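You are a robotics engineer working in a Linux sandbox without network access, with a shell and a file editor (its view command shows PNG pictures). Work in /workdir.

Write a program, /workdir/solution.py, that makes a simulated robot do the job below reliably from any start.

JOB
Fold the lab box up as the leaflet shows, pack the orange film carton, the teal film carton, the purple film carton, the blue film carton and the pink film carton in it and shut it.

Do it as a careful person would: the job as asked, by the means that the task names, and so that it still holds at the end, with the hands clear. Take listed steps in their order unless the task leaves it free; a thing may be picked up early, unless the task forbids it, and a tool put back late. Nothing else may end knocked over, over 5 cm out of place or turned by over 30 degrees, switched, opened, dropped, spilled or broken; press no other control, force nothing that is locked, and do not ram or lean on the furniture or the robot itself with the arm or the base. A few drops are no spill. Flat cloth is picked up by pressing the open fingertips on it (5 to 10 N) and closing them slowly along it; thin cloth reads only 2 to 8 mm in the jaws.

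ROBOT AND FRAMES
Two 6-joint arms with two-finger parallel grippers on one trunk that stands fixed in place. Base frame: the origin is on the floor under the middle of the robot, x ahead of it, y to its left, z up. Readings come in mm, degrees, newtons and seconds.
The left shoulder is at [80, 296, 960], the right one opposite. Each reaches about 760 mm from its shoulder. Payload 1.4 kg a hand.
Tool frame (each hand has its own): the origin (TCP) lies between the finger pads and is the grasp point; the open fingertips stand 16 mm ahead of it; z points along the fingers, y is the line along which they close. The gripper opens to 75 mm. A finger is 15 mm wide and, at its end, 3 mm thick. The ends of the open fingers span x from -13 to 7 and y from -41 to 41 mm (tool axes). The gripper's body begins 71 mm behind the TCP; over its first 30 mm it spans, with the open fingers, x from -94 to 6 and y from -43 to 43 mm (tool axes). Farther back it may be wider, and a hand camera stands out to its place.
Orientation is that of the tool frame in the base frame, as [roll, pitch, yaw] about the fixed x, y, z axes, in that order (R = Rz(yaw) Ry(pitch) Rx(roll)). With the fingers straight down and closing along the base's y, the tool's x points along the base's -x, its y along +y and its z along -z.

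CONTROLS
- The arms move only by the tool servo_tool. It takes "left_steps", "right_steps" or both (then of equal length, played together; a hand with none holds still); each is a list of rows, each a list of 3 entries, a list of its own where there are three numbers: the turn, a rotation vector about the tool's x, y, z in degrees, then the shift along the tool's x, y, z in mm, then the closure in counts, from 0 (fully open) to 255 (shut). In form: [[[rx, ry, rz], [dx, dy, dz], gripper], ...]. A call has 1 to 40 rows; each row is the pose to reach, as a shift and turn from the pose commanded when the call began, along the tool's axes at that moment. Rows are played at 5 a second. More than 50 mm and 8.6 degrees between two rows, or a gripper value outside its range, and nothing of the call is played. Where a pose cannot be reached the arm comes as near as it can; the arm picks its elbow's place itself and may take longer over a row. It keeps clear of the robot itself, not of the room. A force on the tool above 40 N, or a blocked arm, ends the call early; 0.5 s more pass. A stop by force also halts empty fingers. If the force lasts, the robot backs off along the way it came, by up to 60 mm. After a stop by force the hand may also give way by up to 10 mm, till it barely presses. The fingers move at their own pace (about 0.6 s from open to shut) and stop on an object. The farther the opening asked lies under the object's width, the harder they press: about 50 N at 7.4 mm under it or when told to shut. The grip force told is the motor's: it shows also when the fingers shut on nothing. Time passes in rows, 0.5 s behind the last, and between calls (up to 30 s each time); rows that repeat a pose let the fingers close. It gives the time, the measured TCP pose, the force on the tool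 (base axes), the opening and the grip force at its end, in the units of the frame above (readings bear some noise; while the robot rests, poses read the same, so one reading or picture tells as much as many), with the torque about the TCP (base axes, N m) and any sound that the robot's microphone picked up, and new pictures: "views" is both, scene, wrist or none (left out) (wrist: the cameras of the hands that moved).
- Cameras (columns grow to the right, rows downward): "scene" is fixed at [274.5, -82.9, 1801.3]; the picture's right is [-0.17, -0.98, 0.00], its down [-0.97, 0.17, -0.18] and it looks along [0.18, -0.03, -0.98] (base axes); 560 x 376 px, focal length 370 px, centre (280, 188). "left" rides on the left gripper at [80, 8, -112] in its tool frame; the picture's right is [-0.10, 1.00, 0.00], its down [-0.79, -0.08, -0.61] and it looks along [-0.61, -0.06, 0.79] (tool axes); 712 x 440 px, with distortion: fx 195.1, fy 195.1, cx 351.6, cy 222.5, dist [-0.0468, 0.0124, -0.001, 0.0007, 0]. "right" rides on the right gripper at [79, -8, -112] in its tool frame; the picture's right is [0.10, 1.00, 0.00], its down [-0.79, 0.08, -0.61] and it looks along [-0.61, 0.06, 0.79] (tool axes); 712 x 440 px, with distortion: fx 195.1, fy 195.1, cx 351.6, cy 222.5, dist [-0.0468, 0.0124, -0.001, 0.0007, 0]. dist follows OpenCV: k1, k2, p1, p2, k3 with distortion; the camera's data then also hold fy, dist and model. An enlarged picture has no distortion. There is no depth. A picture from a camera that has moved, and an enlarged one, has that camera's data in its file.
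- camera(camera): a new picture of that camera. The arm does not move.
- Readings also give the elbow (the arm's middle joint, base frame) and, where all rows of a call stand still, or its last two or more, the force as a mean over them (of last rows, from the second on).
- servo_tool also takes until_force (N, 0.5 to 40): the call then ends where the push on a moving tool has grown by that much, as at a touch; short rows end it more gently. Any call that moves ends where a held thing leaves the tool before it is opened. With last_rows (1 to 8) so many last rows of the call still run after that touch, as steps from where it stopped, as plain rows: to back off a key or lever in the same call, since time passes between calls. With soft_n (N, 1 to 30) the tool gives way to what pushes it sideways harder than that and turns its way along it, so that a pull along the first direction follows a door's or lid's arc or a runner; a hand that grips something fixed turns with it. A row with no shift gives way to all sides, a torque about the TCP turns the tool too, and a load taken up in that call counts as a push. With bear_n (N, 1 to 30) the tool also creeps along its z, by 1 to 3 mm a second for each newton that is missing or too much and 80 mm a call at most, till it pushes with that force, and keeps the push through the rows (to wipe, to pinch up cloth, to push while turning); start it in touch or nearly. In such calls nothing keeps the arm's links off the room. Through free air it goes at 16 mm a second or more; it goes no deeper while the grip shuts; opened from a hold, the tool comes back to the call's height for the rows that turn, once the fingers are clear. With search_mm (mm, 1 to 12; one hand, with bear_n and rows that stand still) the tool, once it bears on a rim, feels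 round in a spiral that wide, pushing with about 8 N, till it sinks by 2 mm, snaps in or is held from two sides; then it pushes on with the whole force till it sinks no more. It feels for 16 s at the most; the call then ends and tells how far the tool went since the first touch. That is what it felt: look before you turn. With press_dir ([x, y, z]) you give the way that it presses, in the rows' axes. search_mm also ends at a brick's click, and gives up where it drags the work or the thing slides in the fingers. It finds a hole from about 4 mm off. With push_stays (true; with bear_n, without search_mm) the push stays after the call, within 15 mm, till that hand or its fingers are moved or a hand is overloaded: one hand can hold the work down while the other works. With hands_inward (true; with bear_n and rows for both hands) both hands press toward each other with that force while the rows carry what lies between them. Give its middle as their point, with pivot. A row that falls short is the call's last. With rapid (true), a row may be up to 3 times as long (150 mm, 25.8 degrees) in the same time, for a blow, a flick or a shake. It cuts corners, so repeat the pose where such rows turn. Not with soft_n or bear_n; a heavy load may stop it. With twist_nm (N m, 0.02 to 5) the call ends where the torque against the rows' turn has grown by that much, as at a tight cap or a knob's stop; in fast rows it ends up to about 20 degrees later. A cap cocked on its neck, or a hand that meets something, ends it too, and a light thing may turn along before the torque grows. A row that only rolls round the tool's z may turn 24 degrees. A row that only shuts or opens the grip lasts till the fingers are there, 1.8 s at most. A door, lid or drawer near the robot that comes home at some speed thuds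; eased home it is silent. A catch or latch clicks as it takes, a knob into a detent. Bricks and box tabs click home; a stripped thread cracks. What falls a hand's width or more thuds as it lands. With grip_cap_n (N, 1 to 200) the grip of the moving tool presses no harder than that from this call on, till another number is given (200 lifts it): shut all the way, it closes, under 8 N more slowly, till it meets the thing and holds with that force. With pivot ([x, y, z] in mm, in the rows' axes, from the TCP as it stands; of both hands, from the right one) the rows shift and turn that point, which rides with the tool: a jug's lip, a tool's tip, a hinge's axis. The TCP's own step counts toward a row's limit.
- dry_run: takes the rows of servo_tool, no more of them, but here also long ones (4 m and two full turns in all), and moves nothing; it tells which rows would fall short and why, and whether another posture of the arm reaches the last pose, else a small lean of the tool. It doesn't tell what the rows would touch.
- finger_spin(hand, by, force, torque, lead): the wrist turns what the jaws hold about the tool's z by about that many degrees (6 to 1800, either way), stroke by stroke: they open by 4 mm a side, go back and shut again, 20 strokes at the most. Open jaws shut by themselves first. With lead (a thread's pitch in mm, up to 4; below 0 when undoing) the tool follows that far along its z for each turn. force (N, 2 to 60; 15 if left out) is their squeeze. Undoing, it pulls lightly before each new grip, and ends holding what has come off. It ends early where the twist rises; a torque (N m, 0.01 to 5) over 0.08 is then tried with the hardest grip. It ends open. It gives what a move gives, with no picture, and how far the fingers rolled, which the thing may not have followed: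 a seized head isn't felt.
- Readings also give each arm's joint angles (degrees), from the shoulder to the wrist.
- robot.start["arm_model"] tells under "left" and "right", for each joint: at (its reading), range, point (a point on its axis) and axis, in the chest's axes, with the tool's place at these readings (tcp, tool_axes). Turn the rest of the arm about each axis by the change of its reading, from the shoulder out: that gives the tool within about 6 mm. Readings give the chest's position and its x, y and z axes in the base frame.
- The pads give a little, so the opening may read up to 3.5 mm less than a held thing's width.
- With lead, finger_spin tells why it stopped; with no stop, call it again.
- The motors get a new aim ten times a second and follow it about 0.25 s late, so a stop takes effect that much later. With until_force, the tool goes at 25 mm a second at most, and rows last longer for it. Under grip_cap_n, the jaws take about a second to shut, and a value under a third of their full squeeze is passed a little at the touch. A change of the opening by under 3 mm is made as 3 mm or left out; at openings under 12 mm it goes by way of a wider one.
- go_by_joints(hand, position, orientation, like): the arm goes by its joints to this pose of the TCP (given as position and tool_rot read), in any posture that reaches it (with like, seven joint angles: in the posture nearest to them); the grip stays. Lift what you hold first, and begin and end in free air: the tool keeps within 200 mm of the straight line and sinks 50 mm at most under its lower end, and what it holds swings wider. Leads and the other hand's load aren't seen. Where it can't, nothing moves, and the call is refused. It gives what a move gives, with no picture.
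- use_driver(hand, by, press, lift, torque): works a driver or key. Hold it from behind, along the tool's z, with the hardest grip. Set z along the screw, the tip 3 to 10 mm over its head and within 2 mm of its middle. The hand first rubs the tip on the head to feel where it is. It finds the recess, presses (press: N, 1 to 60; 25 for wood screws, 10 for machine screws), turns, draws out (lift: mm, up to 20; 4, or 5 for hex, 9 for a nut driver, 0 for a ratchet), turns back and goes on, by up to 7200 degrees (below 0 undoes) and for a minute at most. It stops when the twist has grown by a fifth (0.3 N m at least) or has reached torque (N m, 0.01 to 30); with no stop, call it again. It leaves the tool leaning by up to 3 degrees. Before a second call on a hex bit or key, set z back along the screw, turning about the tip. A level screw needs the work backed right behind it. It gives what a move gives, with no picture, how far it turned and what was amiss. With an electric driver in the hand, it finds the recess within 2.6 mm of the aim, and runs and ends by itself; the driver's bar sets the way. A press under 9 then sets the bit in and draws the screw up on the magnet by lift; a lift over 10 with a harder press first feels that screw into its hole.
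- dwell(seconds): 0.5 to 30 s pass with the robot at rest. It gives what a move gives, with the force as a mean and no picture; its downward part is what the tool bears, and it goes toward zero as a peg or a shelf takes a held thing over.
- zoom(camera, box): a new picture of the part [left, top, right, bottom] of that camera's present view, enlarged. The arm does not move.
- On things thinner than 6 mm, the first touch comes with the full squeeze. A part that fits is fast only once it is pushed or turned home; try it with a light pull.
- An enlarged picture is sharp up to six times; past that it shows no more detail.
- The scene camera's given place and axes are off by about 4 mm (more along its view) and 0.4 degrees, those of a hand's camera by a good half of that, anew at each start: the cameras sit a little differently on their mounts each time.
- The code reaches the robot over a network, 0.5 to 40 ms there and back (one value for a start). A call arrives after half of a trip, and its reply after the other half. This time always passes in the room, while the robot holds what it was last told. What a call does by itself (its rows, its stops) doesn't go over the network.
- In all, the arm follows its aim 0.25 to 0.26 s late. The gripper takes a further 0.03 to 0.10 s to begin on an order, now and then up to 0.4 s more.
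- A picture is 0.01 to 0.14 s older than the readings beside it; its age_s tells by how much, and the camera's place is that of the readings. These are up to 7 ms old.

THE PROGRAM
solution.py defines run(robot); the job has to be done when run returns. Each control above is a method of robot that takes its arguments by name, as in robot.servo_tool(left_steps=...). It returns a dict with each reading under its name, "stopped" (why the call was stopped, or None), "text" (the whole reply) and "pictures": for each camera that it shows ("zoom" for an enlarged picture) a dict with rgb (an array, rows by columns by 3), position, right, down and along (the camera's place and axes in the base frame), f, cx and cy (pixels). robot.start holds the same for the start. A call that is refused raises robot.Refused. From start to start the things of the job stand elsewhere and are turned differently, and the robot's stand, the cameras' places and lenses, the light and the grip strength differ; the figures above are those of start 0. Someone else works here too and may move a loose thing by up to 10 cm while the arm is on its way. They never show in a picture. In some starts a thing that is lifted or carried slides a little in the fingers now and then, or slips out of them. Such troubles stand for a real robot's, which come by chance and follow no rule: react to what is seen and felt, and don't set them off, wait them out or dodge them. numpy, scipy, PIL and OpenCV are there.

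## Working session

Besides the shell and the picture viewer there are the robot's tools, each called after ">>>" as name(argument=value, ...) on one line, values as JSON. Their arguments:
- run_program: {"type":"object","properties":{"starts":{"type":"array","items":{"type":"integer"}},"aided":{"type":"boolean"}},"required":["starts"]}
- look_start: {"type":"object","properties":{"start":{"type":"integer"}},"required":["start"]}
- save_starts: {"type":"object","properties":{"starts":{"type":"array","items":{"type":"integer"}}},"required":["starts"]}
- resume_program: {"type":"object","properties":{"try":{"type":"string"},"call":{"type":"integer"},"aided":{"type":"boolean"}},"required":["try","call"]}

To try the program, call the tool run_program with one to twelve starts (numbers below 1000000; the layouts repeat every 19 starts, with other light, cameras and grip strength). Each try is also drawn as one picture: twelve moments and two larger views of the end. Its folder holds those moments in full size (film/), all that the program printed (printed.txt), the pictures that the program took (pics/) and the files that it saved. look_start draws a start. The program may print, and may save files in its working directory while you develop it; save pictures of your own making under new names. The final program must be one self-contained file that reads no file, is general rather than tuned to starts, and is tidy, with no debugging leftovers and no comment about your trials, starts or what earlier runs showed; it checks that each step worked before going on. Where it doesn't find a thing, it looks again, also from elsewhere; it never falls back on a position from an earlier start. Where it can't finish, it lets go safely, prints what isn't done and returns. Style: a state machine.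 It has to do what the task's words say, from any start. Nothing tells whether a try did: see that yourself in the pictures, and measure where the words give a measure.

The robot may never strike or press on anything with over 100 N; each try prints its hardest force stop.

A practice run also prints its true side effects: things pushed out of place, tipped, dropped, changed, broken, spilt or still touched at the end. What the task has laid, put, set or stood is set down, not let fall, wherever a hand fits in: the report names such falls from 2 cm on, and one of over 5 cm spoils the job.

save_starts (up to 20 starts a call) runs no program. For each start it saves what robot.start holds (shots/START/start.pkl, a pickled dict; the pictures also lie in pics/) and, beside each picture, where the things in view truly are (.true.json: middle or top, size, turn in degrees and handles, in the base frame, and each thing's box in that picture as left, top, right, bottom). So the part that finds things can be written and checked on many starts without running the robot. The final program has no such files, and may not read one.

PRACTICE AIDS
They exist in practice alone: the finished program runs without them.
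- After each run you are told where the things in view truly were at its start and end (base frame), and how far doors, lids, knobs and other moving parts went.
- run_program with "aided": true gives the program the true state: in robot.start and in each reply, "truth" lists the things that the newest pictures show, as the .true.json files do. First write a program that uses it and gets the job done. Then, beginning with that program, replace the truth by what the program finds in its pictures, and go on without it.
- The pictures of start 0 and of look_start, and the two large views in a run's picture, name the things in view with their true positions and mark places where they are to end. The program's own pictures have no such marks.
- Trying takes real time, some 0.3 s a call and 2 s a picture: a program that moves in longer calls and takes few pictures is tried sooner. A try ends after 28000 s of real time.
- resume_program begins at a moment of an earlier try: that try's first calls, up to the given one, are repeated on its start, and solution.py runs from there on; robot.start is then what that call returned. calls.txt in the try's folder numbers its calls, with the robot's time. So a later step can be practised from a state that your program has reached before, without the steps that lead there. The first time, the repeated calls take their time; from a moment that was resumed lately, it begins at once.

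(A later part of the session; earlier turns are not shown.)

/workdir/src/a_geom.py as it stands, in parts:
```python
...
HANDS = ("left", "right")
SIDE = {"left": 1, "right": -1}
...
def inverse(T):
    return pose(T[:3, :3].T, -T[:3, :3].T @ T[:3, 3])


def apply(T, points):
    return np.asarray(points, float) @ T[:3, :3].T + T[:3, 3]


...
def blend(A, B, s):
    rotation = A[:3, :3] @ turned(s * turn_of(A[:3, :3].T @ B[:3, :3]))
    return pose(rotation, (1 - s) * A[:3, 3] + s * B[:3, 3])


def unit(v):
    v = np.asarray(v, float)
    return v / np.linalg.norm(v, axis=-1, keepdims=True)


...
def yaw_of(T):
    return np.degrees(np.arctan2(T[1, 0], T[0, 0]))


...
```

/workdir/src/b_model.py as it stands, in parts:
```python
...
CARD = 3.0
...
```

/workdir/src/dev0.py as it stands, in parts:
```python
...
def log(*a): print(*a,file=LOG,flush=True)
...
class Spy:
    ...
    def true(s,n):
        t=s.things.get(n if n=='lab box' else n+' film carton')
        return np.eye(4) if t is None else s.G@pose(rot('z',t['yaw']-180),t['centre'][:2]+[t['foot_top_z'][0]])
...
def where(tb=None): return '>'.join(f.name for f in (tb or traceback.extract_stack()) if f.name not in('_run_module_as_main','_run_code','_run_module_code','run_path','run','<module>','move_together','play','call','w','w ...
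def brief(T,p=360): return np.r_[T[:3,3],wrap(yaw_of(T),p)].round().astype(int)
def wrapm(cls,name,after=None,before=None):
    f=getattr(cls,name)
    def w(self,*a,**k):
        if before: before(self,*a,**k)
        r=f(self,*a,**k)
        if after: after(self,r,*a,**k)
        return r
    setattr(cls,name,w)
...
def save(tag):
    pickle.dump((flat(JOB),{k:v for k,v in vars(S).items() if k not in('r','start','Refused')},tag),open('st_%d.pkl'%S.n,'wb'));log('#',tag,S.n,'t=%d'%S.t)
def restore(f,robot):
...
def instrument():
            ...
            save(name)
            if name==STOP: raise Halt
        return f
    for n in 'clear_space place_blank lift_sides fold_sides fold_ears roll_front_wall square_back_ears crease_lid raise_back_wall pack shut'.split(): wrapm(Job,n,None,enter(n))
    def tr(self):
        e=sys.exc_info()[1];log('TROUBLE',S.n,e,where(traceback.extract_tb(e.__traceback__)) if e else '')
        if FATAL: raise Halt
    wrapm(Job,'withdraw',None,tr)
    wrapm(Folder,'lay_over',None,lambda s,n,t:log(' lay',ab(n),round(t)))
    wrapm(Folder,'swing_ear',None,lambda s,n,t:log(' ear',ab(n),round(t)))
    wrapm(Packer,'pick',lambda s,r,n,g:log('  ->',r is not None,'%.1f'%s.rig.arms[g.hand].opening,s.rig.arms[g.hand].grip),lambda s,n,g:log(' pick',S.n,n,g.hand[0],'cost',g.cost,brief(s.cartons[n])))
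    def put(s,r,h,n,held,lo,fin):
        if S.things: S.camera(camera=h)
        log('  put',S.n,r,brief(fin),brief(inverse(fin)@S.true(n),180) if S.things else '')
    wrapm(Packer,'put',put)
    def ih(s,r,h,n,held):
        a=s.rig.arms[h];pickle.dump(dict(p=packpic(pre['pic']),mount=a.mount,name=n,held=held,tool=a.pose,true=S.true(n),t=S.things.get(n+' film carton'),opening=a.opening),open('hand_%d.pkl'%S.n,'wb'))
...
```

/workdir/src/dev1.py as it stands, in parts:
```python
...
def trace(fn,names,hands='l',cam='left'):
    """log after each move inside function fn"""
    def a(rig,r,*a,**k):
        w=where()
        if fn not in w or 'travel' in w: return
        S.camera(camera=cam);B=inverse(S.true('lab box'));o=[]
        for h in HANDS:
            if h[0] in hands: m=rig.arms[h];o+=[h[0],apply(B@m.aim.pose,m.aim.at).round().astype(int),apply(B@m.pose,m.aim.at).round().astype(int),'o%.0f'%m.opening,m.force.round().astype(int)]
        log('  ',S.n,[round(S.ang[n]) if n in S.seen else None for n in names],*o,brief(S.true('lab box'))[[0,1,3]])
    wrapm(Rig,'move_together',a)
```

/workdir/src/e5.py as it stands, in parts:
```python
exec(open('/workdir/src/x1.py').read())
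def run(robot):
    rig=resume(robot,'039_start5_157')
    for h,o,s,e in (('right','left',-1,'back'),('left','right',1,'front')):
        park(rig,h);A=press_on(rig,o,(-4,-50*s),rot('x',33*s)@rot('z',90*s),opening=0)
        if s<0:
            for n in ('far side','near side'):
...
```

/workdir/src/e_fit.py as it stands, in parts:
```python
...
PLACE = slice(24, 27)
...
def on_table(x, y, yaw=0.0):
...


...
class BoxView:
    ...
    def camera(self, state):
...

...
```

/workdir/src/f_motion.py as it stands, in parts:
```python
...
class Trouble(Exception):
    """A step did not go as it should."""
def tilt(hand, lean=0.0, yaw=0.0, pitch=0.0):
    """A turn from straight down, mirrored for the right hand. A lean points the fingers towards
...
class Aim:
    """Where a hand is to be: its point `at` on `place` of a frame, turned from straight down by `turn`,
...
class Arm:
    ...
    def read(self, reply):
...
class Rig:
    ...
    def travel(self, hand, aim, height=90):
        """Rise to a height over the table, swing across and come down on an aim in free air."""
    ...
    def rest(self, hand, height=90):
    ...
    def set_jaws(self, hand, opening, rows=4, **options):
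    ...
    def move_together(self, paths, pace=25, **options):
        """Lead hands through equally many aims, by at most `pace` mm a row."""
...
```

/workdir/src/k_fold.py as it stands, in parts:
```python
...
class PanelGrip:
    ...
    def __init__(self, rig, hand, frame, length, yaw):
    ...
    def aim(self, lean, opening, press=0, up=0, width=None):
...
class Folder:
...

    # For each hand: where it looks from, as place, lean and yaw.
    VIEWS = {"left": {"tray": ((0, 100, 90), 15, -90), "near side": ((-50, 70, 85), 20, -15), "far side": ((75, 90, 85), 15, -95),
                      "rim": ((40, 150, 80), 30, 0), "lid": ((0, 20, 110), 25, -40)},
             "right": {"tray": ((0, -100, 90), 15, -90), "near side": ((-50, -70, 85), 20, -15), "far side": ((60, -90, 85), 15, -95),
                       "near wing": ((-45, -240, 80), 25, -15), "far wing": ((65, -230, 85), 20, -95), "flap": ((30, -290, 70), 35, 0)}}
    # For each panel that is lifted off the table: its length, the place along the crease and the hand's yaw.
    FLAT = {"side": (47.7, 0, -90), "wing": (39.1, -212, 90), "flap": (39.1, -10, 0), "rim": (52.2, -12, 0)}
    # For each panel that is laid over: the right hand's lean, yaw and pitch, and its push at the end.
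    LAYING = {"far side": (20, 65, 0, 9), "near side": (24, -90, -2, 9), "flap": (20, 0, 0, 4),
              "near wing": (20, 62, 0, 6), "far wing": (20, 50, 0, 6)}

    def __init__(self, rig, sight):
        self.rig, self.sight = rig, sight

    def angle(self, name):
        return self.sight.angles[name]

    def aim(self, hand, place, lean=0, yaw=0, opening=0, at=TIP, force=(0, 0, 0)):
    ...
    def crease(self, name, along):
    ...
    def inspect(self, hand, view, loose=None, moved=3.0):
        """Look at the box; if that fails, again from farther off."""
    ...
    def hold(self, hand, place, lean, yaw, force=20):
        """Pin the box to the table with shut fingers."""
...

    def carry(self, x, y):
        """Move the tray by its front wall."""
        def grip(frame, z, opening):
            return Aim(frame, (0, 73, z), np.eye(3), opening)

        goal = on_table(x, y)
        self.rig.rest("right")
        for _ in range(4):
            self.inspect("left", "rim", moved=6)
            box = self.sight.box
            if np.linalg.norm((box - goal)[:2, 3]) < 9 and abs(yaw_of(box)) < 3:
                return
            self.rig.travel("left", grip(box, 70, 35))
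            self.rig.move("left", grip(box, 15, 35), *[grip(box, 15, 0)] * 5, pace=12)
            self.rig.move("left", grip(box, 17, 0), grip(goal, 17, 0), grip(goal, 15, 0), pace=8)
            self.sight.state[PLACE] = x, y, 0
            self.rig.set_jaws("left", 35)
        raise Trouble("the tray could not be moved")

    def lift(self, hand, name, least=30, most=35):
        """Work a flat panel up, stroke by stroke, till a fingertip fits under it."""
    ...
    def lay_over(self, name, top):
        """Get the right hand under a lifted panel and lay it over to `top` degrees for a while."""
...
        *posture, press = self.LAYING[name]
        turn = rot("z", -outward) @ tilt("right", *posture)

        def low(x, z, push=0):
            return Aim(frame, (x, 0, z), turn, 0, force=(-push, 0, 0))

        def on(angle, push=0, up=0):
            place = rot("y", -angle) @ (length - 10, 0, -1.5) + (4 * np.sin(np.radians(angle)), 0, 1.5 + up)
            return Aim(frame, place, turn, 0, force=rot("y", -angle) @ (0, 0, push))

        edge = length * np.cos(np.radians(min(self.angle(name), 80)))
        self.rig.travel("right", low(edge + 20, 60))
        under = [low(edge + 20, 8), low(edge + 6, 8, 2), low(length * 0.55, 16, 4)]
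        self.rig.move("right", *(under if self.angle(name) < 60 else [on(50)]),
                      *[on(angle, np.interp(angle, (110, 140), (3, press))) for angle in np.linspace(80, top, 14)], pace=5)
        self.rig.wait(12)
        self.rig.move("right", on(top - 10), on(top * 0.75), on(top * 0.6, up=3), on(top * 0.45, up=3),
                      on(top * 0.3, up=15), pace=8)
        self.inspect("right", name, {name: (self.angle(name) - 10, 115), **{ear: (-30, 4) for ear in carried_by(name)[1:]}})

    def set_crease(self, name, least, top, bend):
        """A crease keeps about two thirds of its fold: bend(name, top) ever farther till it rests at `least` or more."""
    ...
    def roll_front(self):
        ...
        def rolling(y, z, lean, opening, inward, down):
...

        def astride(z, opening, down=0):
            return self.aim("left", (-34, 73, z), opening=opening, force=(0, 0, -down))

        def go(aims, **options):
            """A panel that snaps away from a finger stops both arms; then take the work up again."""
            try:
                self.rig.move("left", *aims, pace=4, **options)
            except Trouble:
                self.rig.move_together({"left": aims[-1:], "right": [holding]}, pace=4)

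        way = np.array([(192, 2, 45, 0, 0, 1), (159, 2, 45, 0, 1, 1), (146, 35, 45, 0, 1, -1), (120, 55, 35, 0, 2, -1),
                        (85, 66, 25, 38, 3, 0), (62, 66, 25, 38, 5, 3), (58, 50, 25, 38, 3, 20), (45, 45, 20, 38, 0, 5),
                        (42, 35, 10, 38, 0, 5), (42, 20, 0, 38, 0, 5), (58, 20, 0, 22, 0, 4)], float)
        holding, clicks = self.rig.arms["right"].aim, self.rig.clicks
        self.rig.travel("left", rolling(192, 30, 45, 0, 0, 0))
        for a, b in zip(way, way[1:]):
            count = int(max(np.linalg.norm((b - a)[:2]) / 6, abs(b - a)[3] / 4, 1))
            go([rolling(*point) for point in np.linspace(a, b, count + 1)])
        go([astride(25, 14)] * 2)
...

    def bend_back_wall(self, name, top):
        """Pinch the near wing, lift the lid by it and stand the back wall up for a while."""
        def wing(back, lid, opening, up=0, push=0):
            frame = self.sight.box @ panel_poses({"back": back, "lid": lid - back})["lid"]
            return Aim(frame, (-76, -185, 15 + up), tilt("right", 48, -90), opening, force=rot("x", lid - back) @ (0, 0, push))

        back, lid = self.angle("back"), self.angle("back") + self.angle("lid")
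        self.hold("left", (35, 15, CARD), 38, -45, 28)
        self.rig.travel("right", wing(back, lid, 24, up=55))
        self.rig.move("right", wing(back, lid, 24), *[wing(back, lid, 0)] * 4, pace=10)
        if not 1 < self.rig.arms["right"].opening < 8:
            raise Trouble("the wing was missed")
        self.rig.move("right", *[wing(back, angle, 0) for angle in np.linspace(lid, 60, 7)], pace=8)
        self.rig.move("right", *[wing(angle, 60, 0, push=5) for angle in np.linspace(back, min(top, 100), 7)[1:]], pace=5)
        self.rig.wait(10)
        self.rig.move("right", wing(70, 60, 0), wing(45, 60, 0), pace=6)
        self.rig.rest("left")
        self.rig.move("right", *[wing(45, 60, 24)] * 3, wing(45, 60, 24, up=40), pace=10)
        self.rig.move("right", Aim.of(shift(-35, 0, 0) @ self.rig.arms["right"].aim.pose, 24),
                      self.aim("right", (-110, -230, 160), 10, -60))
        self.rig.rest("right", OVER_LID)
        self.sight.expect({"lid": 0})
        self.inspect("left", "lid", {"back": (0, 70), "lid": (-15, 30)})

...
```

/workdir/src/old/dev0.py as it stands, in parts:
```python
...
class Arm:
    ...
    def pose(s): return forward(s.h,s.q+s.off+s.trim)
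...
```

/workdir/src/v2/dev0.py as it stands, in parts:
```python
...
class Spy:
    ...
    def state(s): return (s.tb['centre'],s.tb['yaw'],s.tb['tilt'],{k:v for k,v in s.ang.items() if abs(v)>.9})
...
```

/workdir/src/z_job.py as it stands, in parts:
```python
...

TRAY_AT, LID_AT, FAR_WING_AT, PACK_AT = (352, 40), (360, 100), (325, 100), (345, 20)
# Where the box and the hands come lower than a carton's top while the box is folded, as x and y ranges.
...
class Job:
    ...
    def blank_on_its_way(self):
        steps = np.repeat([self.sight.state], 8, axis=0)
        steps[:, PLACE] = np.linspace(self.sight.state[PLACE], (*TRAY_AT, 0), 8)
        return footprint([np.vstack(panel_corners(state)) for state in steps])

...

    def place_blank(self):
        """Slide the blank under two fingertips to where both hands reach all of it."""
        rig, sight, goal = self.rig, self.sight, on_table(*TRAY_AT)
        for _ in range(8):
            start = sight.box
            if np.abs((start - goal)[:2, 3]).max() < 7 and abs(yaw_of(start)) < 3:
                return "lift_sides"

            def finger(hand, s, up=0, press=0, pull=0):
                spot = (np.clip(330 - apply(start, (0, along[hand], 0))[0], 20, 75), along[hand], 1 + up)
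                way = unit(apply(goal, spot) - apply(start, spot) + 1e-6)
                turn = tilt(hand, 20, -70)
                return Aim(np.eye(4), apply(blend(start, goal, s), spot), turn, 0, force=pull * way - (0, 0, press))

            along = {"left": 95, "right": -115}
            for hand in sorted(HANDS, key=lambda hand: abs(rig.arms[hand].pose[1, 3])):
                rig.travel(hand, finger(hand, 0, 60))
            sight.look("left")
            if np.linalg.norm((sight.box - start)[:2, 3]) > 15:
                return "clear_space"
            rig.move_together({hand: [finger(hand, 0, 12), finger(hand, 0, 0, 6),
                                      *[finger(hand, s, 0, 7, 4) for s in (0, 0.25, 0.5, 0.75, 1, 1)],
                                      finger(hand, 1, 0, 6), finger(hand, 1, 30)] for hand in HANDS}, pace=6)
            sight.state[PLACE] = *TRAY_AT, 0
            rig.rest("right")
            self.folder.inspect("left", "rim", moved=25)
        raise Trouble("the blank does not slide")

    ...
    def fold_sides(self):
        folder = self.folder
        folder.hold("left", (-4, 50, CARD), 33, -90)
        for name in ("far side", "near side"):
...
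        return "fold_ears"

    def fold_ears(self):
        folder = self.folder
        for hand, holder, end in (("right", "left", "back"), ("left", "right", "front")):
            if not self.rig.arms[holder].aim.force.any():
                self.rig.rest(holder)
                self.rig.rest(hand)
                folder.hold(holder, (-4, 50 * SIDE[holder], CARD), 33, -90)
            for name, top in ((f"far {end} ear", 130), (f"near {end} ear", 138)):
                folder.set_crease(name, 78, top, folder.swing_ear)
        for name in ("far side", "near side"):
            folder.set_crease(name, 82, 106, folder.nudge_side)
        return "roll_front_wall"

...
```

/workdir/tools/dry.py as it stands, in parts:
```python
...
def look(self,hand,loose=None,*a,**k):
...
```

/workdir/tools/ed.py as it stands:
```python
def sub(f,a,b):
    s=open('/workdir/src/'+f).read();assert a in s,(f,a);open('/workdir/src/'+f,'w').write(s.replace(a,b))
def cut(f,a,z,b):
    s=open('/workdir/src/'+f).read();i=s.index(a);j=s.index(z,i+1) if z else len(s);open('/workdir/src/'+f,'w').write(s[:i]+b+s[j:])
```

```bash
cd /workdir && ./lg; cat src/e4.py src/e5.py | cut -c1-250 | head -24
```

```text
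== runs/080_start5
# roll_front_wall 337 t=729
  look 354 l  1.00 146  rim 2/2
  look 368 l  1.00 143  rim 3/4
  look 382 l  1.00 140  rim 4/4
  look 396 l  1.00 145  rim 9/5
  look 410 l  1.00 141  rim 11/5
   414 [0, 5, 7, 84, 80, None, 86] l [-34 159   2] [-34 172   1] o0 [ 0 11  3] [359  41   2]
   416 [10, 20, 19, 84, 80, None, 86] l [-34 146  35] [-35 151  33] o0 [ 2  5 -3] [359  41   2]
   418 [44, 16, 14, None, 80, 80, 86] l [-31 121  55] [-32 120  58] o0 [ 0  4 -3] [359  40   3]
   420 [81, 14, 13, None, 80, 88, 88] l [-32  86  66] [-33  80  71] o38 [ 0  2 -2] [359  40   3]
   422 [93, 20, 16, None, 80, 108, 108] l [-32  63  66] [-33  61  68] o38 [-3  7  4] [359  40   3]
   424 [93, 49, 28, None, 81, 105, 106] l [-32  59  50] [-33  55  53] o39 [-1  4 24] [359  40   3]
   426 [92, 50, 30, None, 81, 106, 106] l [-32  46  45] [-33  53  54] o38 [-3  8 14] [359  40   3]
   428 [92, 52, 31, None, 82, 106, 106] l [-32  43  35] [-33  52  53] o38 [-3  7 19] [359  40   3]
   430 [92, 52, 36, None, 83, 106, 106] l [-32  43  20] [-33  51  52] o37 [-2  7 24] [359  40   3]
   432 [92, 55, 37, None, 84, 106, 106] l [-32  59  20] [-30  54  51] o22 [ 1 -1 21] [359  40   3]
   434 [91, 60, 32, None, 85, 106, 106] l [-32  74  25] [-30  64  51] o16 [ 1 -2 13] [359  40   3]
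   436 [91, 67, 22, None, 85, 98, 103] l [-32  74  25] [-31  67  51] o0 [-2  0 19] [359  40   3]
   438 [91, 76, 19, None, 88, 98, 103] l [-32  74  22] [-32  65  49] o0 [-2  2 29] [359  40   3]
   440 [91, 79, 18, None, 89, 98, 103] l [-32  74  22] [-34  68  44] o0 [-1 -1 32] [359  40   3]
   442 [91, 93, 18, None, 92, 93, 98] l [-32  74  22] [-35  67  42] o0 [ 1  0 37] [359  40   3]
   444 [87, 95, 18, None, 90, 89, 89] l [-32  74  25] [-30  57  50] o22 [-2 -1 10] [359  40   3]
   446 [90, 98, 19, None, 90, 90, 90] l [-32  74  25] [-31  66  47] o0 [-1 -1 15] [359  40   3]
   448 [91, 99, 22, None, 90, 90, 90] l [-32  74  22] [-31  66  45] o0 [-1 -1 26] [359  40   3]
   450 [91, 99, 24, None, 90, 90, 90] l [-32  74  22] [-34  66  41] o0 [-1  1 31] [359  40   3]
   452 [91, 99, 26, None, 90, 90, 90] l [-32  74  22] [-34  68  40] o0 [-3 -1 38] [359  40   3]
   454 [90, 97, 21, None, 90, 90, 90] l [-32  74  25] [-30  54  49] o22 [-2 -2  8] [359  40   3]
   456 [90, 98, 25, None, 90, 90, 90] l [-32  74  25] [-31  63  45] o0 [-1 -1 13] [359  40   3]
   458 [90, 98, 59, None, 90, 90, 90] l [-33  74  22] [-27  54  17] o0 [ 0 -4  6] [359  40   2]
   460 [90, 98, 59, None, 90, 90, 90] l [-33  74  22] [-27  54  17] o0 [-4 -3  6] [359  40   2]
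   462 [90, 97, 60, None, 90, 90, 90] l [-33  74  22] [-24  52  11] o0 [-3 -3  9] [359  40   2]
   464 [89, 95, 60, None, 90, 90, 90] l [-33  72  25] [-23  46  28] o22 [ 0 -4 -3] [359  42   2]
   466 [89, 96, 62, None, 90, 90, 90] l [-34  69  25] [-23  40  30] o39 [ 1 -6  2] [360  45   2]
TROUBLE 466 the tabs did not click roll_front_wall
END 467 t=951 front 89 rim 96 inner 62 FFE 90 FS 84 NFE 90 NS 90 FBE 80 NBE 83
exec(open('/workdir/src/x1.py').read())
def run(robot):
    rig=resume(robot,'042_start5_249');h='left';B=S.B;a=rig.arms[h]
    for n in('far side','near side'): nudge_side(rig,h,n)
    def P(phi,psi,Y,panel='inner'): return apply(panel_poses({'front':phi,'rim':psi/2,'inner':psi/2})[panel],(-12,Y,0))
    def A(p,lean,o=0,at=(0,-3,16),F=(0,0,0)): return Aim(B,p,rot('x',-lean),o,at,F)
    def go(t,*aims,pace=5,wait=0):
        try: rig.move(h,*aims,pace=pace)
        except Trouble: pass
        if wait: rig.wait(wait)
        log(t,S.angs(*W3),[S.ang[k] for k in('far side','near side','far front ear','near front ear')],tipB(rig,h,a.aim.at),apply(inverse(B)@aims[-1].pose,aims[-1].at),a.opening,a.grip,a.force,S.box()[:2]);wsnap(rig,h)
    rig.move(h,A((-12,120,110),0),A((-12,192,50),5),A((-12,192,5),5))
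    def over(psi):
        if psi<=105: return A(P(0,psi,176.8)+(0,0,1),10-psi/3,at=(0,-4.5,7))
        return A(P(0,psi,168),-25+(psi-105)*.8,F=(0,0,-(psi-105)/5))
    go('o60',*map(over,range(16,61,4)));go('o105',*map(over,range(65,106,5)));go('o160',*map(over,range(110,161,5)),wait=10)
    go('back',*[A(P(0,psi,168),15) for psi in range(160,59,-10)],pace=8);save(rig)
    go('up60',A((-12,145,18),40),*[A(P(f,93,143),40) for f in range(0,61,6)],wait=6)
    go('under',A((-12,140,40),40),A((-12,140,8),40))
    go('up88',*[A(P(f,0,116,'front'),40) for f in range(10,91,8)],wait=8)
    go('free',*[A(P(f,0,116,'front'),40) for f in range(90,20,-10)],A((-12,135,20),40),A((-12,130,70),40));save(rig)
    def O(Y,z,lean,o,F=0): return A((-12,Y,z),lean,o,(0,o/2,16),(0,0,-F))
    rig.move(h,O(140,40,40,38))
    go('d1',O(110,36,40,38),O(92,42,30,38));go('d2',O(79,40,15,38));go('d3',O(80,30,5,38,4));go('d4',O(80,18,0,38,6))
```

```bash
cd /workdir && python3 - <<'E'
exec(open('tools/ed.py').read())
cut('k_fold.py',"        way = np.array([(192","    def bend_back_wall",'''        def follow(*way):
            for a, b in zip(np.array(way, float), way[1:]):
                count = int(max(np.linalg.norm((b - a)[:2]) / 6, abs(b - a)[3] / 4, 1))
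                go([rolling(*point) for point in np.linspace(a, b, count + 1)])

        holding, clicks = self.rig.arms["right"].aim, self.rig.clicks
        self.rig.travel("left", rolling(192, 30, 45, 0, 0, 0))
        approach = [(192, 2, 45, 0, 0, 1), (163, 2, 45, 0, 1, 1), (146, 35, 45, 0, 1, -1), (124, 66, 35, 0, 2, -1),
                    (84, 80, 28, 42, 2, 0), (58, 71, 28, 42, 2, 4)]
        for cap in (12, 20, 30):
            follow(*approach, (47, 54, 24, 42, 0, 9), (46, 36, 12, 40, -1, 10), (50, 22, 0, 32, -2, 6), (58, 20, 0, 22, 0, 4))
            go([astride(25, 14)] * 2)
            go([astride(25, 0)] * 6, grip_cap_n=cap)
            for down in (10, 17, 24):
                if self.rig.clicks == clicks and self.rig.arms["left"].opening > 6:
                    go([astride(22, 0, down)] * 3)
            go([astride(18, 22)] * 3 + [astride(25, 22)], grip_cap_n=200)
            if self.rig.clicks > clicks:
                break
            approach = [(58, 25, 0, 24, 0, 0), (18, 28, 5, 66, 0, 0), (18, 62, 20, 70, 0, 0), (44, 62, 26, 46, 0, 0)]
        self.rig.set_jaws("left", 40)
        return self.rig.clicks > clicks

''')
sub('z_job.py','''        folder.hold("left", (-4, 50, CARD), 33, -90)
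        for name in ("far side", "near side"):
            folder.set_crease(name, 82, 152, folder.lay_over)''','''        for name, x in (("far side", -10), ("near side", 25)):
            self.rig.rest("right")
            folder.hold("left", (x, 58, CARD), 36, -90)
            folder.set_crease(name, 85, 156, folder.lay_over)''')
sub('k_fold.py','(20, 65, 0, 9), "near side": (24, -90, -2, 9)','(20, 65, 0, 14), "near side": (24, -90, -4, 14)')
sub('z_job.py','''            if not self.rig.arms[holder].aim.force.any():
                self.rig.rest(holder)
                self.rig.rest(hand)
                folder.hold(holder, (-4, 50 * SIDE[holder], CARD), 33, -90)''','''            self.rig.rest(hand)
            folder.hold(holder, (-4, 50 * SIDE[holder], CARD), 33, -90)''')
E
python3 tools/dry.py full 5 | cut -c1-150 | head -20; ./mk 'FROM="077_start5@260";trace("roll_front>",["front","rim","inner","far side","near side","far front ear","near front ear"])'
```

```text
5 te:r15[ 424 -316   45] pu:l0[460 284 -75] bl:r0[ 508 -292   15] pi:r0[ 340 -316  -90] or:l15[544 116  75] OR:l0 TE:r0 PU:l0 BL:r0 PI:r0 13s
     fold_ears>hold>travel>_play {'BOX': 1}
     crease_lid>carry>inspect>travel>_play {'BOX': 1}
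     pack>pack>travel {'joint': 0}
     pack>pack>pick>take_turn>rest>travel {'joint': 0}
     pack>pack>pick>travel {'joint': 0}
[(-360, 245, 293), (-320, 245, 293), (-240, 227, 469), (-200, 234, 484), (-160, 224, 499), (-120, 211, 487), (-80, 213, 519), (-40, 310, 534), (0, 192
```

>>> resume_program(try="077_start5", call=260, aided=true)

```text
start 5: the program ran to its end; ended at 542 s after 24 calls; force stops 0; side effects: lab box is still touched; picture: runs/081_start5/film.png
truly, at the start (base frame, mm): lab box middle [328.0, 95.0, 741.0], turned 176.0 degrees; orange film carton middle [562.0, 38.0, 754.0], turned 94.0 degrees; lab box inside top [328.0, 93.0, 743.0], turned 176.0 degrees; teal film carton middle [519.0, -58.0, 754.0], turned 64.0 degrees; purple film carton middle [525.0, 155.0, 754.0], turned 114.0 degrees; blue film carton middle [514.0, -151.0, 758.0], turned -91.0 degrees; pink film carton middle [354.0, -290.0, 758.0], turned -5.0 degrees; lab box front wall middle [336.0, 196.0, 741.0], turned to -0.0 degrees (shut 90.0, open 0.0); lab box wall top middle [338.0, 223.0, 741.0], turned to -0.0 degrees (shut 90.0, open 0.0); lab box inner wall middle [340.0, 250.0, 741.0], turned to 0.0 degrees (shut 90.0, open 0.0); lab box left front ear middle [441.0, 190.0, 741.0], turned to -0.0 degrees (shut 90.0, open 0.0); lab box left side middle [434.0, 87.0, 741.0], turned to -0.0 degrees (shut 90.0, open 0.0); lab box right front ear middle [230.0, 205.0, 741.0], turned to -0.0 degrees (shut 90.0, open 0.0); lab box right side middle [223.0, 103.0, 741.0], turned to -0.0 degrees (shut 90.0, open 0.0); lab box lid flap middle [307.0, -191.0, 741.0], turned to 0.0 degrees (shut 90.0, open 0.0); lab box lid middle [314.0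, -101.0, 741.0], turned to 0.0 degrees (shut 90.0, open 0.0)
truly, at the end (base frame, mm): lab box middle [347.0, 43.0, 741.0], turned 175.0 degrees; lab box inside top [347.0, 42.0, 743.0], turned 175.0 degrees; teal film carton middle [422.0, -317.0, 754.0], turned 45.0 degrees; purple film carton middle [541.0, 154.0, 754.0], turned -89.0 degrees; blue film carton middle [497.0, -311.0, 758.0], turned 92.0 degrees; pink film carton middle [556.0, -285.0, 758.0], turned -88.0 degrees; lab box front wall middle [356.0, 144.0, 742.0], turned to 0.3 degrees (shut 90.0, open 0.0); lab box wall top middle [358.0, 171.0, 742.0], turned to 0.1 degrees (shut 90.0, open 0.0); lab box left front ear middle [445.0, 137.0, 765.0], turned to -14.2 degrees (shut 90.0, open 0.0); lab box inner wall middle [360.0, 198.0, 742.0], turned to -0.0 degrees (shut 90.0, open 0.0); lab box left side middle [429.0, 36.0, 766.0], turned to 87.6 degrees (shut 90.0, open 0.0); lab box right side middle [244.0, 52.0, 753.0], turned to 27.5 degrees (shut 90.0, open 0.0); lab box right back ear middle [236.0, -48.0, 753.0], turned to 0.0 degrees (shut 90.0, open 0.0); lab box right front ear middle [253.0, 154.0, 753.0], turned to 0.0 degrees (shut 90.0, open 0.0); lab box back wall middle [338.0, -57.0, 741.0], turned to -0.0 degrees (shut 90.0, open 0.0); lab box left back ear middle [427.0, -63.0, 765.0], turned to -14.2 degrees (shut 90.0, open 0.0)
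truly, parts that move: lab box front wall turns from 90 (shut) to 0 (open) degrees: -0 at the start, -0 to 0.3 on the way, 0.3 at the end; lab box wall top turns from 90 (shut) to 0 (open) degrees: -0 at the start, -0 to 0.1 on the way, 0.1 at the end; lab box inner wall turns from 90 (shut) to 0 (open) degrees: 0 at the start, 0 to 0 on the way, -0 at the end; lab box left front ear turns from 90 (shut) to 0 (open) degrees: -0 at the start, -29.9 to -0 on the way, -14.2 at the end; lab box left side turns from 90 (shut) to 0 (open) degrees: -0 at the start, -0 to 147.2 on the way, 87.6 at the end; lab box right front ear turns from 90 (shut) to 0 (open) degrees: -0 at the start, -0 to -0 on the way, 0 at the end; lab box right side turns from 90 (shut) to 0 (open) degrees: -0 at the start, -0 to 27.6 on the way, 27.5 at the end; lab box lid flap turns from 90 (shut) to 0 (open) degrees: 0 at the start, 0 to 0 on the way, 0 at the end
```

```bash
cd /workdir && ./lg
```

```text
== runs/081_start5
# fold_sides 261 t=480
 lay FS 156
  look 274 r  0.94 134  FS 87/88 FFE -13/-14 FBE -12/-14
 lay NS 156
  TIGHT 283 {'body': -1} go>fold_sides>set_crease>lay_over>travel
  TEXT 283 right hand out of reach: row 16 (row 16: the arm would meet the robot's body; short by 23.0 mm and 0.0 degrees) go>fold_sides>set_crease>lay_over>travel
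TROUBLE 283 a pose was out of reach fold_sides>set_crease>lay_over>travel
END 284 t=542 FFE -14 FS 88 NS 28 FBE -14
```

```bash
cd /workdir && python3 - <<'E'
exec(open('tools/ed.py').read())
cut('z_job.py',"    def place_blank(","    def fold_ears",'''    def place_blank(self):
        return "lift_sides" if self.folder.slide(*BLANK_AT) else "clear_space"

    def lift_sides(self):
        self.rig.rest("right")
        self.folder.inspect("left", "tray")
        for name in ("far side", "near side"):
            self.folder.lift("left", name)
        return "fold_sides"

    def fold_sides(self):
        folder = self.folder
        for name, place, pinned in (("far side", BLANK_AT, (-8, 50, CARD)), ("near side", TRAY_AT, (25, 58, CARD))):
            if folder.angle(name) < 80:
                folder.slide(*place, tolerance=12)
                self.rig.rest("right")
                folder.hold("left", pinned, 36, -90, 25)
                folder.set_crease(name, 85, 156, folder.lay_over)
        return "fold_ears"

''')
sub('z_job.py',"TRAY_AT, LID_AT, FAR_WING_AT, PACK_AT = (352, 40),","BLANK_AT, TRAY_AT, LID_AT, FAR_WING_AT, PACK_AT = (346, 45), (370, 40),")
sub('z_job.py',"(*TRAY_AT, 0), 8)","(*BLANK_AT, 0), 8)")
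sub('k_fold.py',"    def carry(self",'''    def slide(self, x, y, tolerance=7):
        """Slide the blank over the table under two fingertips. Returns False if it no longer lay where it had been."""
        rig, goal, along = self.rig, on_table(x, y), {"left": 95, "right": -115}

        def finger(hand, s, up=0, press=0, pull=0):
            spot = (np.clip(330 - apply(start, (0, along[hand], 0))[0], 10, 75), along[hand], 1 + up)
            way = unit(apply(goal, spot) - apply(start, spot) + 1e-6)
            return Aim(np.eye(4), apply(blend(start, goal, s), spot), tilt(hand, 20, -70), 0, force=pull * way - (0, 0, press))

        for _ in range(10):
            start = self.sight.box
            if np.abs((start - goal)[:2, 3]).max() < tolerance and abs(yaw_of(start)) < tolerance / 2.3:
                return True
            for hand in sorted(HANDS, key=lambda hand: abs(rig.arms[hand].pose[1, 3] - start[1, 3])):
                rig.travel(hand, finger(hand, 0, 60))
            self.sight.look("left")
            if np.linalg.norm((self.sight.box - start)[:2, 3]) > 15:
                return False
            rig.move_together({hand: [finger(hand, 0, 12), finger(hand, 0, 0, 6),
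                                      *[finger(hand, s, 0, 7, 4) for s in (0, 0.25, 0.5, 0.75, 1, 1)],
                                      finger(hand, 1, 0, 6), finger(hand, 1, 30)] for hand in HANDS}, pace=6)
            self.sight.state[PLACE] = x, y, 0
            rig.rest("right")
            self.inspect("left", "rim", moved=25)
        raise Trouble("the blank does not slide")

    def carry(self''')
sub('k_fold.py',"        length, along, _ = self.FLAT[name.split()[-1]]\n        frame, outward = self.crease(name, along or -33)\n        *posture, press = self.LAYING[name]\n","        length, (along, *posture, press) = self.FLAT[name.split()[-1]][0], self.LAYING[name]\n        frame, outward = self.crease(name, along)\n")
cut('k_fold.py',"    # For each panel that is laid over","    def __init__(self, rig, sight)",'''    # For each panel that is laid over: the place along the crease, the right hand's lean, yaw and pitch, and its last push.
    LAYING = {"far side": (-15, 20, 65, 0, 14), "near side": (-33, 24, -90, -2, 14), "flap": (-10, 20, 0, 0, 4),
              "near wing": (-212, 20, 62, 0, 6), "far wing": (-212, 20, 50, 0, 6)}

''')
sub('dev0.py',"    wrapm(Folder,'lay_over'","    wrapm(Folder,'inspect',lambda s,*a,**k:('slide' in where() or 'carry' in where()) and log('  at',brief(s.sight.box)[[0,1,3]]))\n    wrapm(Folder,'lay_over'")
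E
python3 tools/dry.py full 5 | cut -c1-450 | grep -v "joint': 0"; ./mk 'FROM="077_start5@260";trace("roll_front>",["front","rim","inner","far side","near side","far front ear","near front ear"])'
```

```text
5 te:r15[ 424 -316  -90] pu:l0[460 284 -75] bl:r0[ 484 -304  -90] pi:r0[ 340 -304    0] or:l15[544 116  75] te:r27[ 532 -220  -90] OR:l0 TE:r0 PU:l0 BL:r0 PI:r0 15s
     fold_ears>hold>travel>_play {'BOX': 1}
     crease_lid>carry>inspect>travel>_play {'BOX': 1}
[(-360, 245, 293), (-320, 245, 293), (-240, 227, 469), (-200, 234, 484), (-160, 224, 499), (-120, 211, 487), (-80, 213, 492), (-40, 310, 528), (0, 186, 520), (40, 186, 505), (80, 322, 410), (120, 315, 417), (160, 316, 409), (200, 316, 409), (240, 314, 419), (280, 322, 430), (320, 322, 430), (360, 322, 430)] -359.5889448140526 346.5512985522207
```

>>> resume_program(try="077_start5", call=260, aided=true)

```text
start 5: the program ran to its end; ended at 1122 s after 295 calls; force stops 0; side effects: lab box is still touched; lab box roll is still touched; picture: runs/082_start5/film.png
truly, at the start (base frame, mm): lab box middle [328.0, 95.0, 741.0], turned 176.0 degrees; orange film carton middle [562.0, 38.0, 754.0], turned 94.0 degrees; lab box inside top [328.0, 93.0, 743.0], turned 176.0 degrees; teal film carton middle [519.0, -58.0, 754.0], turned 64.0 degrees; purple film carton middle [525.0, 155.0, 754.0], turned 114.0 degrees; blue film carton middle [514.0, -151.0, 758.0], turned -91.0 degrees; pink film carton middle [354.0, -290.0, 758.0], turned -5.0 degrees; lab box front wall middle [336.0, 196.0, 741.0], turned to -0.0 degrees (shut 90.0, open 0.0); lab box wall top middle [338.0, 223.0, 741.0], turned to -0.0 degrees (shut 90.0, open 0.0); lab box inner wall middle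 [340.0, 250.0, 741.0], turned to 0.0 degrees (shut 90.0, open 0.0); lab box left front ear middle [441.0, 190.0, 741.0], turned to -0.0 degrees (shut 90.0, open 0.0); lab box left side middle [434.0, 87.0, 741.0], turned to -0.0 degrees (shut 90.0, open 0.0); lab box right front ear middle [230.0, 205.0, 741.0], turned to -0.0 degrees (shut 90.0, open 0.0); lab box right side middle [223.0, 103.0, 741.0], turned to -0.0 degrees (shut 90.0, open 0.0); lab box lid flap middle [307.0, -191.0, 741.0], turned to 0.0 degrees (shut 90.0, open 0.0); lab box lid middle [314.0, -101.0, 741.0], turned to 0.0 degrees (shut 90.0, open 0.0)
truly, at the end (base frame, mm): lab box middle [394.0, 46.0, 741.0], turned -177.0 degrees; orange film carton middle [459.0, 291.0, 754.0], turned -89.0 degrees; lab box inside top [394.0, 44.0, 743.0], turned -177.0 degrees; teal film carton middle [422.0, -317.0, 754.0], turned 45.0 degrees; purple film carton middle [541.0, 154.0, 754.0], turned -89.0 degrees; blue film carton middle [497.0, -311.0, 758.0], turned 92.0 degrees; pink film carton middle [556.0, -285.0, 758.0], turned -88.0 degrees; lab box right front ear middle [338.0, 117.0, 766.0], turned to 88.2 degrees (shut 90.0, open 0.0); lab box front wall middle [390.0, 134.0, 763.0], turned to 61.5 degrees (shut 90.0, open 0.0); lab box wall top middle [390.0, 145.0, 787.0], turned to 26.6 degrees (shut 90.0, open 0.0); lab box back wall middle [399.0, -55.0, 741.0], turned to 0.0 degrees (shut 90.0, open 0.0); lab box inner wall middle [391.0, 128.0, 807.0], turned to 47.2 degrees (shut 90.0, open 0.0); lab box right back ear middle [343.0, -33.0, 766.0], turned to 84.1 degrees (shut 90.0, open 0.0); lab box left back ear middle [453.0, -29.0, 766.0], turned to 82.3 degrees (shut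 90.0, open 0.0); lab box left front ear middle [444.0, 123.0, 767.0], turned to 86.9 degrees (shut 90.0, open 0.0); lab box right side middle [313.0, 42.0, 766.0], turned to 89.1 degrees (shut 90.0, open 0.0)
truly, parts that move: lab box front wall turns from 90 (shut) to 0 (open) degrees: -0 at the start, -0.1 to 90.6 on the way, 61.5 at the end; lab box wall top turns from 90 (shut) to 0 (open) degrees: -0 at the start, -0 to 98 on the way, 26.6 at the end; lab box inner wall turns from 90 (shut) to 0 (open) degrees: 0 at the start, -1.3 to 106.8 on the way, 47.2 at the end; lab box left front ear turns from 90 (shut) to 0 (open) degrees: -0 at the start, -39.5 to 144 on the way, 86.9 at the end; lab box left side turns from 90 (shut) to 0 (open) degrees: -0 at the start, -0 to 149.6 on the way, 88 at the end; lab box right front ear turns from 90 (shut) to 0 (open) degrees: -0 at the start, -70.3 to 152.3 on the way, 88.2 at the end; lab box right side turns from 90 (shut) to 0 (open) degrees: -0 at the start, -0 to 158.2 on the way, 89.1 at the end; lab box lid flap turns from 90 (shut) to 0 (open) degrees: 0 at the start, 0 to 0 on the way, 0 at the end
```

```bash
cd /workdir && ./lg
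```

```text
== runs/082_start5
# fold_sides 261 t=480
 lay FS 156
  look 274 r  0.92 135  FS 89/89 FFE -13/-18 FBE -17/-18
  look 286 l  0.90 209  NS 34/28
  at [384  37  -2]
  at [376  39  -1]
 lay NS 156
  look 310 r  0.97 170  NS 94/94 NFE -39/-38 NBE -1/-38
# fold_ears 310 t=612
  look 316 l  0.97 160  NBE -1/-38
 ear FBE 130
  look 326 r  0.89 140  FS 79/77 FBE 85/82
 ear NBE 138
  look 334 r  0.94 130 [-5 -2  0] NS 98/94 NBE 0/?
 ear NBE 138
  look 342 r  0.98 151 [-4 -1  0] NS 89/85 NBE 87/84
  TIGHT 344 {'gap': -5} go>fold_ears>rest>travel
 ear FFE 130
  look 358 l  0.95 151  FS 77/78 FFE 77/78
 ear FFE 136
  look 366 l  0.99 154  FS 75/76 FFE 86/86
 ear NFE 138
  look 374 l  0.99 139  NS 84/81 NFE 92/90
  look 380 l  1.00 136  FS 90/89
# roll_front_wall 380 t=833
  look 397 l  1.00 150  rim 2/2
  look 411 l  1.00 140  rim 4/4
  look 425 l  1.00 144  rim 7/7
  look 438 l  1.00 143  rim 9/8
  look 452 l  1.00 142  rim 10/10
  look 466 l  1.00 145  rim 12/12
   470 [0, 12, -1, 89, 81, None, 90] l [-35 163   2] [-34 172   1] o0 [2 8 0] [387  43   1]
   472 [11, 27, 9, 89, 81, None, 90] l [-34 147  35] [-35 152  34] o0 [ 4  5 -1] [387  42   1]
   474 [43, 24, 7, 89, 81, None, 90] l [-32 125  66] [-32 123  66] o0 [ 1  3 -4] [387  42   2]
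   476 [75, 23, 6, 88, 81, None, 90] l [-32  85  80] [-32  82  83] o42 [ 0  2 -2] [387  42   2]
   478 [91, 29, 8, None, 81, 90, 93] l [-32  59  71] [-31  61  70] o42 [-4  4  4] [387  42   2]
   480 [90, 86, 11, None, 89, 90, 96] l [-32  48  54] [-32  50  47] o42 [-3  0  5] [387  42   2]
   482 [90, 98, 33, None, 90, 90, 92] l [-32  47  36] [-32  48  29] o40 [-2  0  6] [387  42   2]
   484 [90, 98, 48, None, 90, 90, 91] l [-32  51  22] [-32  49  19] o32 [-3  1  4] [387  42   2]
   486 [90, 97, 60, None, 90, 90, 90] l [-32  59  20] [-30  56  18] o22 [ 4 -4  2] [387  42   2]
   488 [89, 86, 78, None, 90, 90, 90] l [-33  74  25] [-33  69  22] o18 [ 3 -3 -3] [387  42   1]
   490 [89, 86, 78, None, 90, 90, 90] l [-33  74  25] [-33  68  22] o18 [ 0  0 -3] [387  42   1]
   492 [89, 86, 78, None, 90, 90, 90] l [-33  74  22] [-31  69  18] o18 [ 0 -2 11] [387  42   1]
   494 [89, 86, 78, None, 90, 90, 90] l [-33  74  22] [-33  67  18] o18 [-4  1  8] [387  42   1]
   496 [89, 86, 79, None, 90, 90, 90] l [-33  74  22] [-31  70  17] o18 [-1 -1 14] [387  42   1]
   498 [88, 85, 72, None, 90, 90, 90] l [-33  74  25] [-30  68  22] o22 [ 0 -1 -3] [387  42   1]
   500 [67, 55, 45, None, 90, 88, 90] l [-33  19  28] [-34  25  27] o66 [2 0 0] [387  42   1]
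   502 [66, 55, 44, None, 90, 88, 90] l [-33  19  62] [-34  26  55] o69 [ 4 -2 -3] [387  42   1]
   504 [57, 16, 96, None, 90, 87, 90] l [-33  45  62] [-34  54  52] o50 [ 4 -1  0] [387  42   1]
   506 [50, 16, 106, None, 90, 87, 90] l [-32  48  54] [-35  61  42] o48 [-4  2  6] [387  42   2]
   508 [59, 15, 107, None, 91, 134, 113] l [-32  47  36] [-35  55  38] o48 [-4  6 13] [387  42   2]
   510 [63, 19, 101, None, 92, 141, 90] l [-33  51  22] [-36  57  32] o49 [-4  6 12] [387  42   1]
   512 [63, 20, 100, None, 92, 141, 90] l [-33  59  20] [-36  61  32] o49 [ 2  0 14] [387  42   1]
   514 [63, 21, 100, None, 92, 141, 90] l [-33  74  25] [-35  73  33] o49 [ 5 -3  3] [387  42   1]
   516 [62, 25, 96, None, 92, 141, 90] l [-33  74  25] [-36  72  32] o50 [ 3  1 10] [387  42   1]
   518 [62, 25, 96, None, 92, 141, 90] l [-33  74  22] [-36  73  32] o50 [ 2  2 19] [387  42   1]
   520 [62, 26, 95, None, 92, 141, 90] l [-33  74  22] [-36  72  31] o50 [ 1  2 25] [387  42   1]
   522 [62, 26, 95, None, 92, 141, 90] l [-33  74  22] [-39  74  29] o50 [ 1  3 32] [387  42   1]
   524 [63, 22, 98, None, 92, 141, 90] l [-33  74  25] [-35  73  33] o49 [-1  3  1] [387  42   1]
   526 [65, 29, 60, None, 92, 88, 90] l [-33  19  28] [-35  27  32] o66 [1 2 2] [387  42   1]
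   528 [66, 29, 60, None, 92, 88, 90] l [-33  19  62] [-34  26  56] o69 [ 4 -2 -2] [387  42   1]
   530 [59, 8, 89, None, 92, 87, 90] l [-33  45  62] [-35  53  52] o50 [ 3 -2  1] [387  42   1]
   532 [38, 29, 95, None, 92, 86, 90] l [-32  48  54] [-35  67  34] o49 [-1  2  2] [387  42   2]
   534 [45, 26, 99, None, 92, 111, 99] l [-32  47  36] [-35  64  31] o49 [-3  6 10] [387  42   2]
   536 [54, 27, 96, None, 92, 126, 104] l [-32  51  22] [-35  64  27] o49 [-2  4 10] [387  42   2]
   538 [54, 30, 93, None, 92, 125, 103] l [-33  59  20] [-36  68  28] o49 [ 1  1 11] [387  42   1]
   540 [53, 30, 92, None, 92, 110, 96] l [-32  74  25] [-35  80  29] o49 [ 4 -1  2] [387  42   2]
   542 [53, 33, 90, None, 92, 109, 96] l [-33  74  25] [-37  79  28] o49 [1 1 5] [387  42   1]
   544 [53, 34, 89, None, 92, 108, 96] l [-32  74  22] [-35  80  27] o49 [ 1  2 15] [387  42   2]
  TEXT 545 stopped in row 4 (left hand): the held thing left the tool; CPM go>roll_front_wall>roll_front>go
   547 [51, 37, 60, None, 91, 86, 88] l [-32  74  22] [-36  87   5] o36 [0 2 3] [387  42   2]
   549 [50, 37, 60, None, 91, 86, 88] l [-32  74  22] [-36  87   4] o36 [-1  3  7] [387  42   2]
  TEXT 550 stopped in row 8 (left hand): the held thing left the tool; CPM go>roll_front_wall>roll_front>go
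   552 [71, 17, 32, None, 89, 88, 88] l [-32  74  25] [-35  80  23] o21 [-1  1 -4] [387  42   2]
   554 [62, 27, 47, None, 89, 87, 88] l [-32  74  25] [-34  77  24] o40 [ 1  0 -2] [387  42   2]
TROUBLE 554 the tabs did not click roll_front_wall
END 555 t=1121 front 62 rim 27 inner 47 FFE 87 FS 88 NFE 88 NS 89 FBE 82 NBE 84
```

```bash
cd /workdir && python3 - <<'E'
exec(open('tools/ed.py').read())
sub('k_fold.py','''        def astride(z, opening, down=0):
            return self.aim("left", (-34, 73, z), opening=opening, force=(0, 0, -down))''','''        def astride(z, opening, down=0, lean=0):
            return self.aim("left", (-34, 71, z), lean, opening=opening, force=(0, 0, -down))''')
cut('k_fold.py',"        approach = [(192","        self.rig.set_jaws(\"left\", 40)",'''        follow((192, 2, 45, 0, 0, 1), (165, 2, 45, 0, 1, 1), (146, 35, 45, 0, 1, -1), (124, 66, 35, 0, 2, -1),
               (84, 80, 28, 42, 2, 0), (58, 71, 28, 42, 2, 4), (47, 54, 24, 42, 0, 8), (46, 36, 12, 40, -1, 8),
               (50, 22, 0, 32, -2, 6), (58, 20, 0, 22, 0, 4))
        for cap, down in ((12, 12), (16, 18), (22, 22), (30, 24), (30, 24)):
            go([astride(22, 0)] * 4 + [astride(22, 0, -4, 7)] * 2 + [astride(22, 0, -2)] * 2, grip_cap_n=cap)
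            go([astride(22, 0, down)] * 3 + [astride(22, 0)])
            if self.rig.clicks > clicks:
                break
        go([astride(20, 22)] * 3, grip_cap_n=200)
''')
sub('k_fold.py','-90, -2, 14)','-90, -2, 9)');sub('k_fold.py','65, 0, 14)','65, 0, 13)')
sub('k_fold.py','{ear: (-30, 4)','{ear: (-45, 4)')
sub('dev1.py',"        log('  ',S.n,[round","        save(None);log('  ',S.n,[round")
sub('dev1.py',"if fn not in w or","if not any(f in w for f in fn.split()) or")
sub('dev0.py',";log('#',tag,S.n,'t=%d'%S.t)",";tag and log('#',tag,S.n,'t=%d'%S.t)")
E
cat > src/x2.py <<'E'
FROM="082_start5@380";STOP="square_back_ears"
trace("roll_front>go",["front","rim","inner"])
_l=log;OUT=[]
def log(*a):
    if 'follow' not in where(): _l(*a)
def _a(g,r,*a,**k):
    if a[-1].force[2]<-20: S.camera(camera='left');B=inverse(S.true('lab box'));OUT.append('%.0f+%.0f o%.1f F%.0f y%.0f|'%(S.ang['rim'],S.ang['inner'],g.arm.opening,g.arm.grip,apply(B@g.arm.pose,g.arm.aim.at)[1]))
    elif OUT: _l(*OUT);OUT.clear()
wrapm(PanelGrip,'move',_a)
E
./mk '' x2
```

```text
(no output)
```

>>> resume_program(try="082_start5", call=380, aided=true)

```text
start 5: the program ran to its end; ended at 1068 s after 138 calls; force stops 0; side effects: lab box is still touched; picture: runs/083_start5/film.png
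truly, at the start (base frame, mm): lab box middle [328.0, 95.0, 741.0], turned 176.0 degrees; orange film carton middle [562.0, 38.0, 754.0], turned 94.0 degrees; lab box inside top [328.0, 93.0, 743.0], turned 176.0 degrees; teal film carton middle [519.0, -58.0, 754.0], turned 64.0 degrees; purple film carton middle [525.0, 155.0, 754.0], turned 114.0 degrees; blue film carton middle [514.0, -151.0, 758.0], turned -91.0 degrees; pink film carton middle [354.0, -290.0, 758.0], turned -5.0 degrees; lab box front wall middle [336.0, 196.0, 741.0], turned to -0.0 degrees (shut 90.0, open 0.0); lab box wall top middle [338.0, 223.0, 741.0], turned to -0.0 degrees (shut 90.0, open 0.0); lab box inner wall middle [340.0, 250.0, 741.0], turned to 0.0 degrees (shut 90.0, open 0.0); lab box left front ear middle [441.0, 190.0, 741.0], turned to -0.0 degrees (shut 90.0, open 0.0); lab box left side middle [434.0, 87.0, 741.0], turned to -0.0 degrees (shut 90.0, open 0.0); lab box right front ear middle [230.0, 205.0, 741.0], turned to -0.0 degrees (shut 90.0, open 0.0); lab box right side middle [223.0, 103.0, 741.0], turned to -0.0 degrees (shut 90.0, open 0.0); lab box lid flap middle [307.0, -191.0, 741.0], turned to 0.0 degrees (shut 90.0, open 0.0); lab box lid middle [314.0, -101.0, 741.0], turned to 0.0 degrees (shut 90.0, open 0.0)
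truly, at the end (base frame, mm): lab box middle [394.0, 47.0, 741.0], turned -178.0 degrees; orange film carton middle [459.0, 291.0, 754.0], turned -89.0 degrees; lab box inside top [394.0, 46.0, 743.0], turned -178.0 degrees; purple film carton middle [541.0, 154.0, 754.0], turned -89.0 degrees; blue film carton middle [497.0, -311.0, 758.0], turned 92.0 degrees; pink film carton middle [556.0, -285.0, 758.0], turned -88.0 degrees; lab box back wall middle [398.0, -53.0, 742.0], turned to 0.0 degrees (shut 90.0, open 0.0); lab box right back ear middle [339.0, -31.0, 769.0], turned to 84.1 degrees (shut 90.0, open 0.0); lab box left back ear middle [453.0, -27.0, 766.0], turned to 82.3 degrees (shut 90.0, open 0.0); lab box inner wall middle [388.0, 202.0, 745.0], turned to -1.2 degrees (shut 90.0, open 0.0); lab box right side middle [309.0, 44.0, 765.0], turned to 81.3 degrees (shut 90.0, open 0.0); lab box wall top middle [389.0, 175.0, 742.0], turned to 7.8 degrees (shut 90.0, open 0.0); lab box left side middle [476.0, 51.0, 766.0], turned to 89.1 degrees (shut 90.0, open 0.0); lab box left front ear middle [444.0, 125.0, 766.0], turned to 85.6 degrees (shut 90.0, open 0.0); lab box front wall middle [390.0, 148.0, 741.0], turned to -0.0 degrees (shut 90.0, open 0.0); lab box lid middle [402.0, -149.0, 742.0], turned to -0.0 degrees (shut 90.0, open 0.0)
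truly, parts that move: lab box front wall turns from 90 (shut) to 0 (open) degrees: -0 at the start, -0.1 to 1 on the way, -0 at the end; lab box wall top turns from 90 (shut) to 0 (open) degrees: -0 at the start, -0 to 22.5 on the way, 7.8 at the end; lab box inner wall turns from 90 (shut) to 0 (open) degrees: 0 at the start, -1.3 to 14.9 on the way, -1.2 at the end; lab box left front ear turns from 90 (shut) to 0 (open) degrees: -0 at the start, -39.5 to 144 on the way, 85.6 at the end; lab box left side turns from 90 (shut) to 0 (open) degrees: -0 at the start, -0 to 149.6 on the way, 89.1 at the end; lab box right front ear turns from 90 (shut) to 0 (open) degrees: -0 at the start, -70.3 to 152.3 on the way, 90.1 at the end; lab box right side turns from 90 (shut) to 0 (open) degrees: -0 at the start, -0 to 158.2 on the way, 81.3 at the end; lab box lid flap turns from 90 (shut) to 0 (open) degrees: 0 at the start, 0 to 0 on the way, 0 at the end
```

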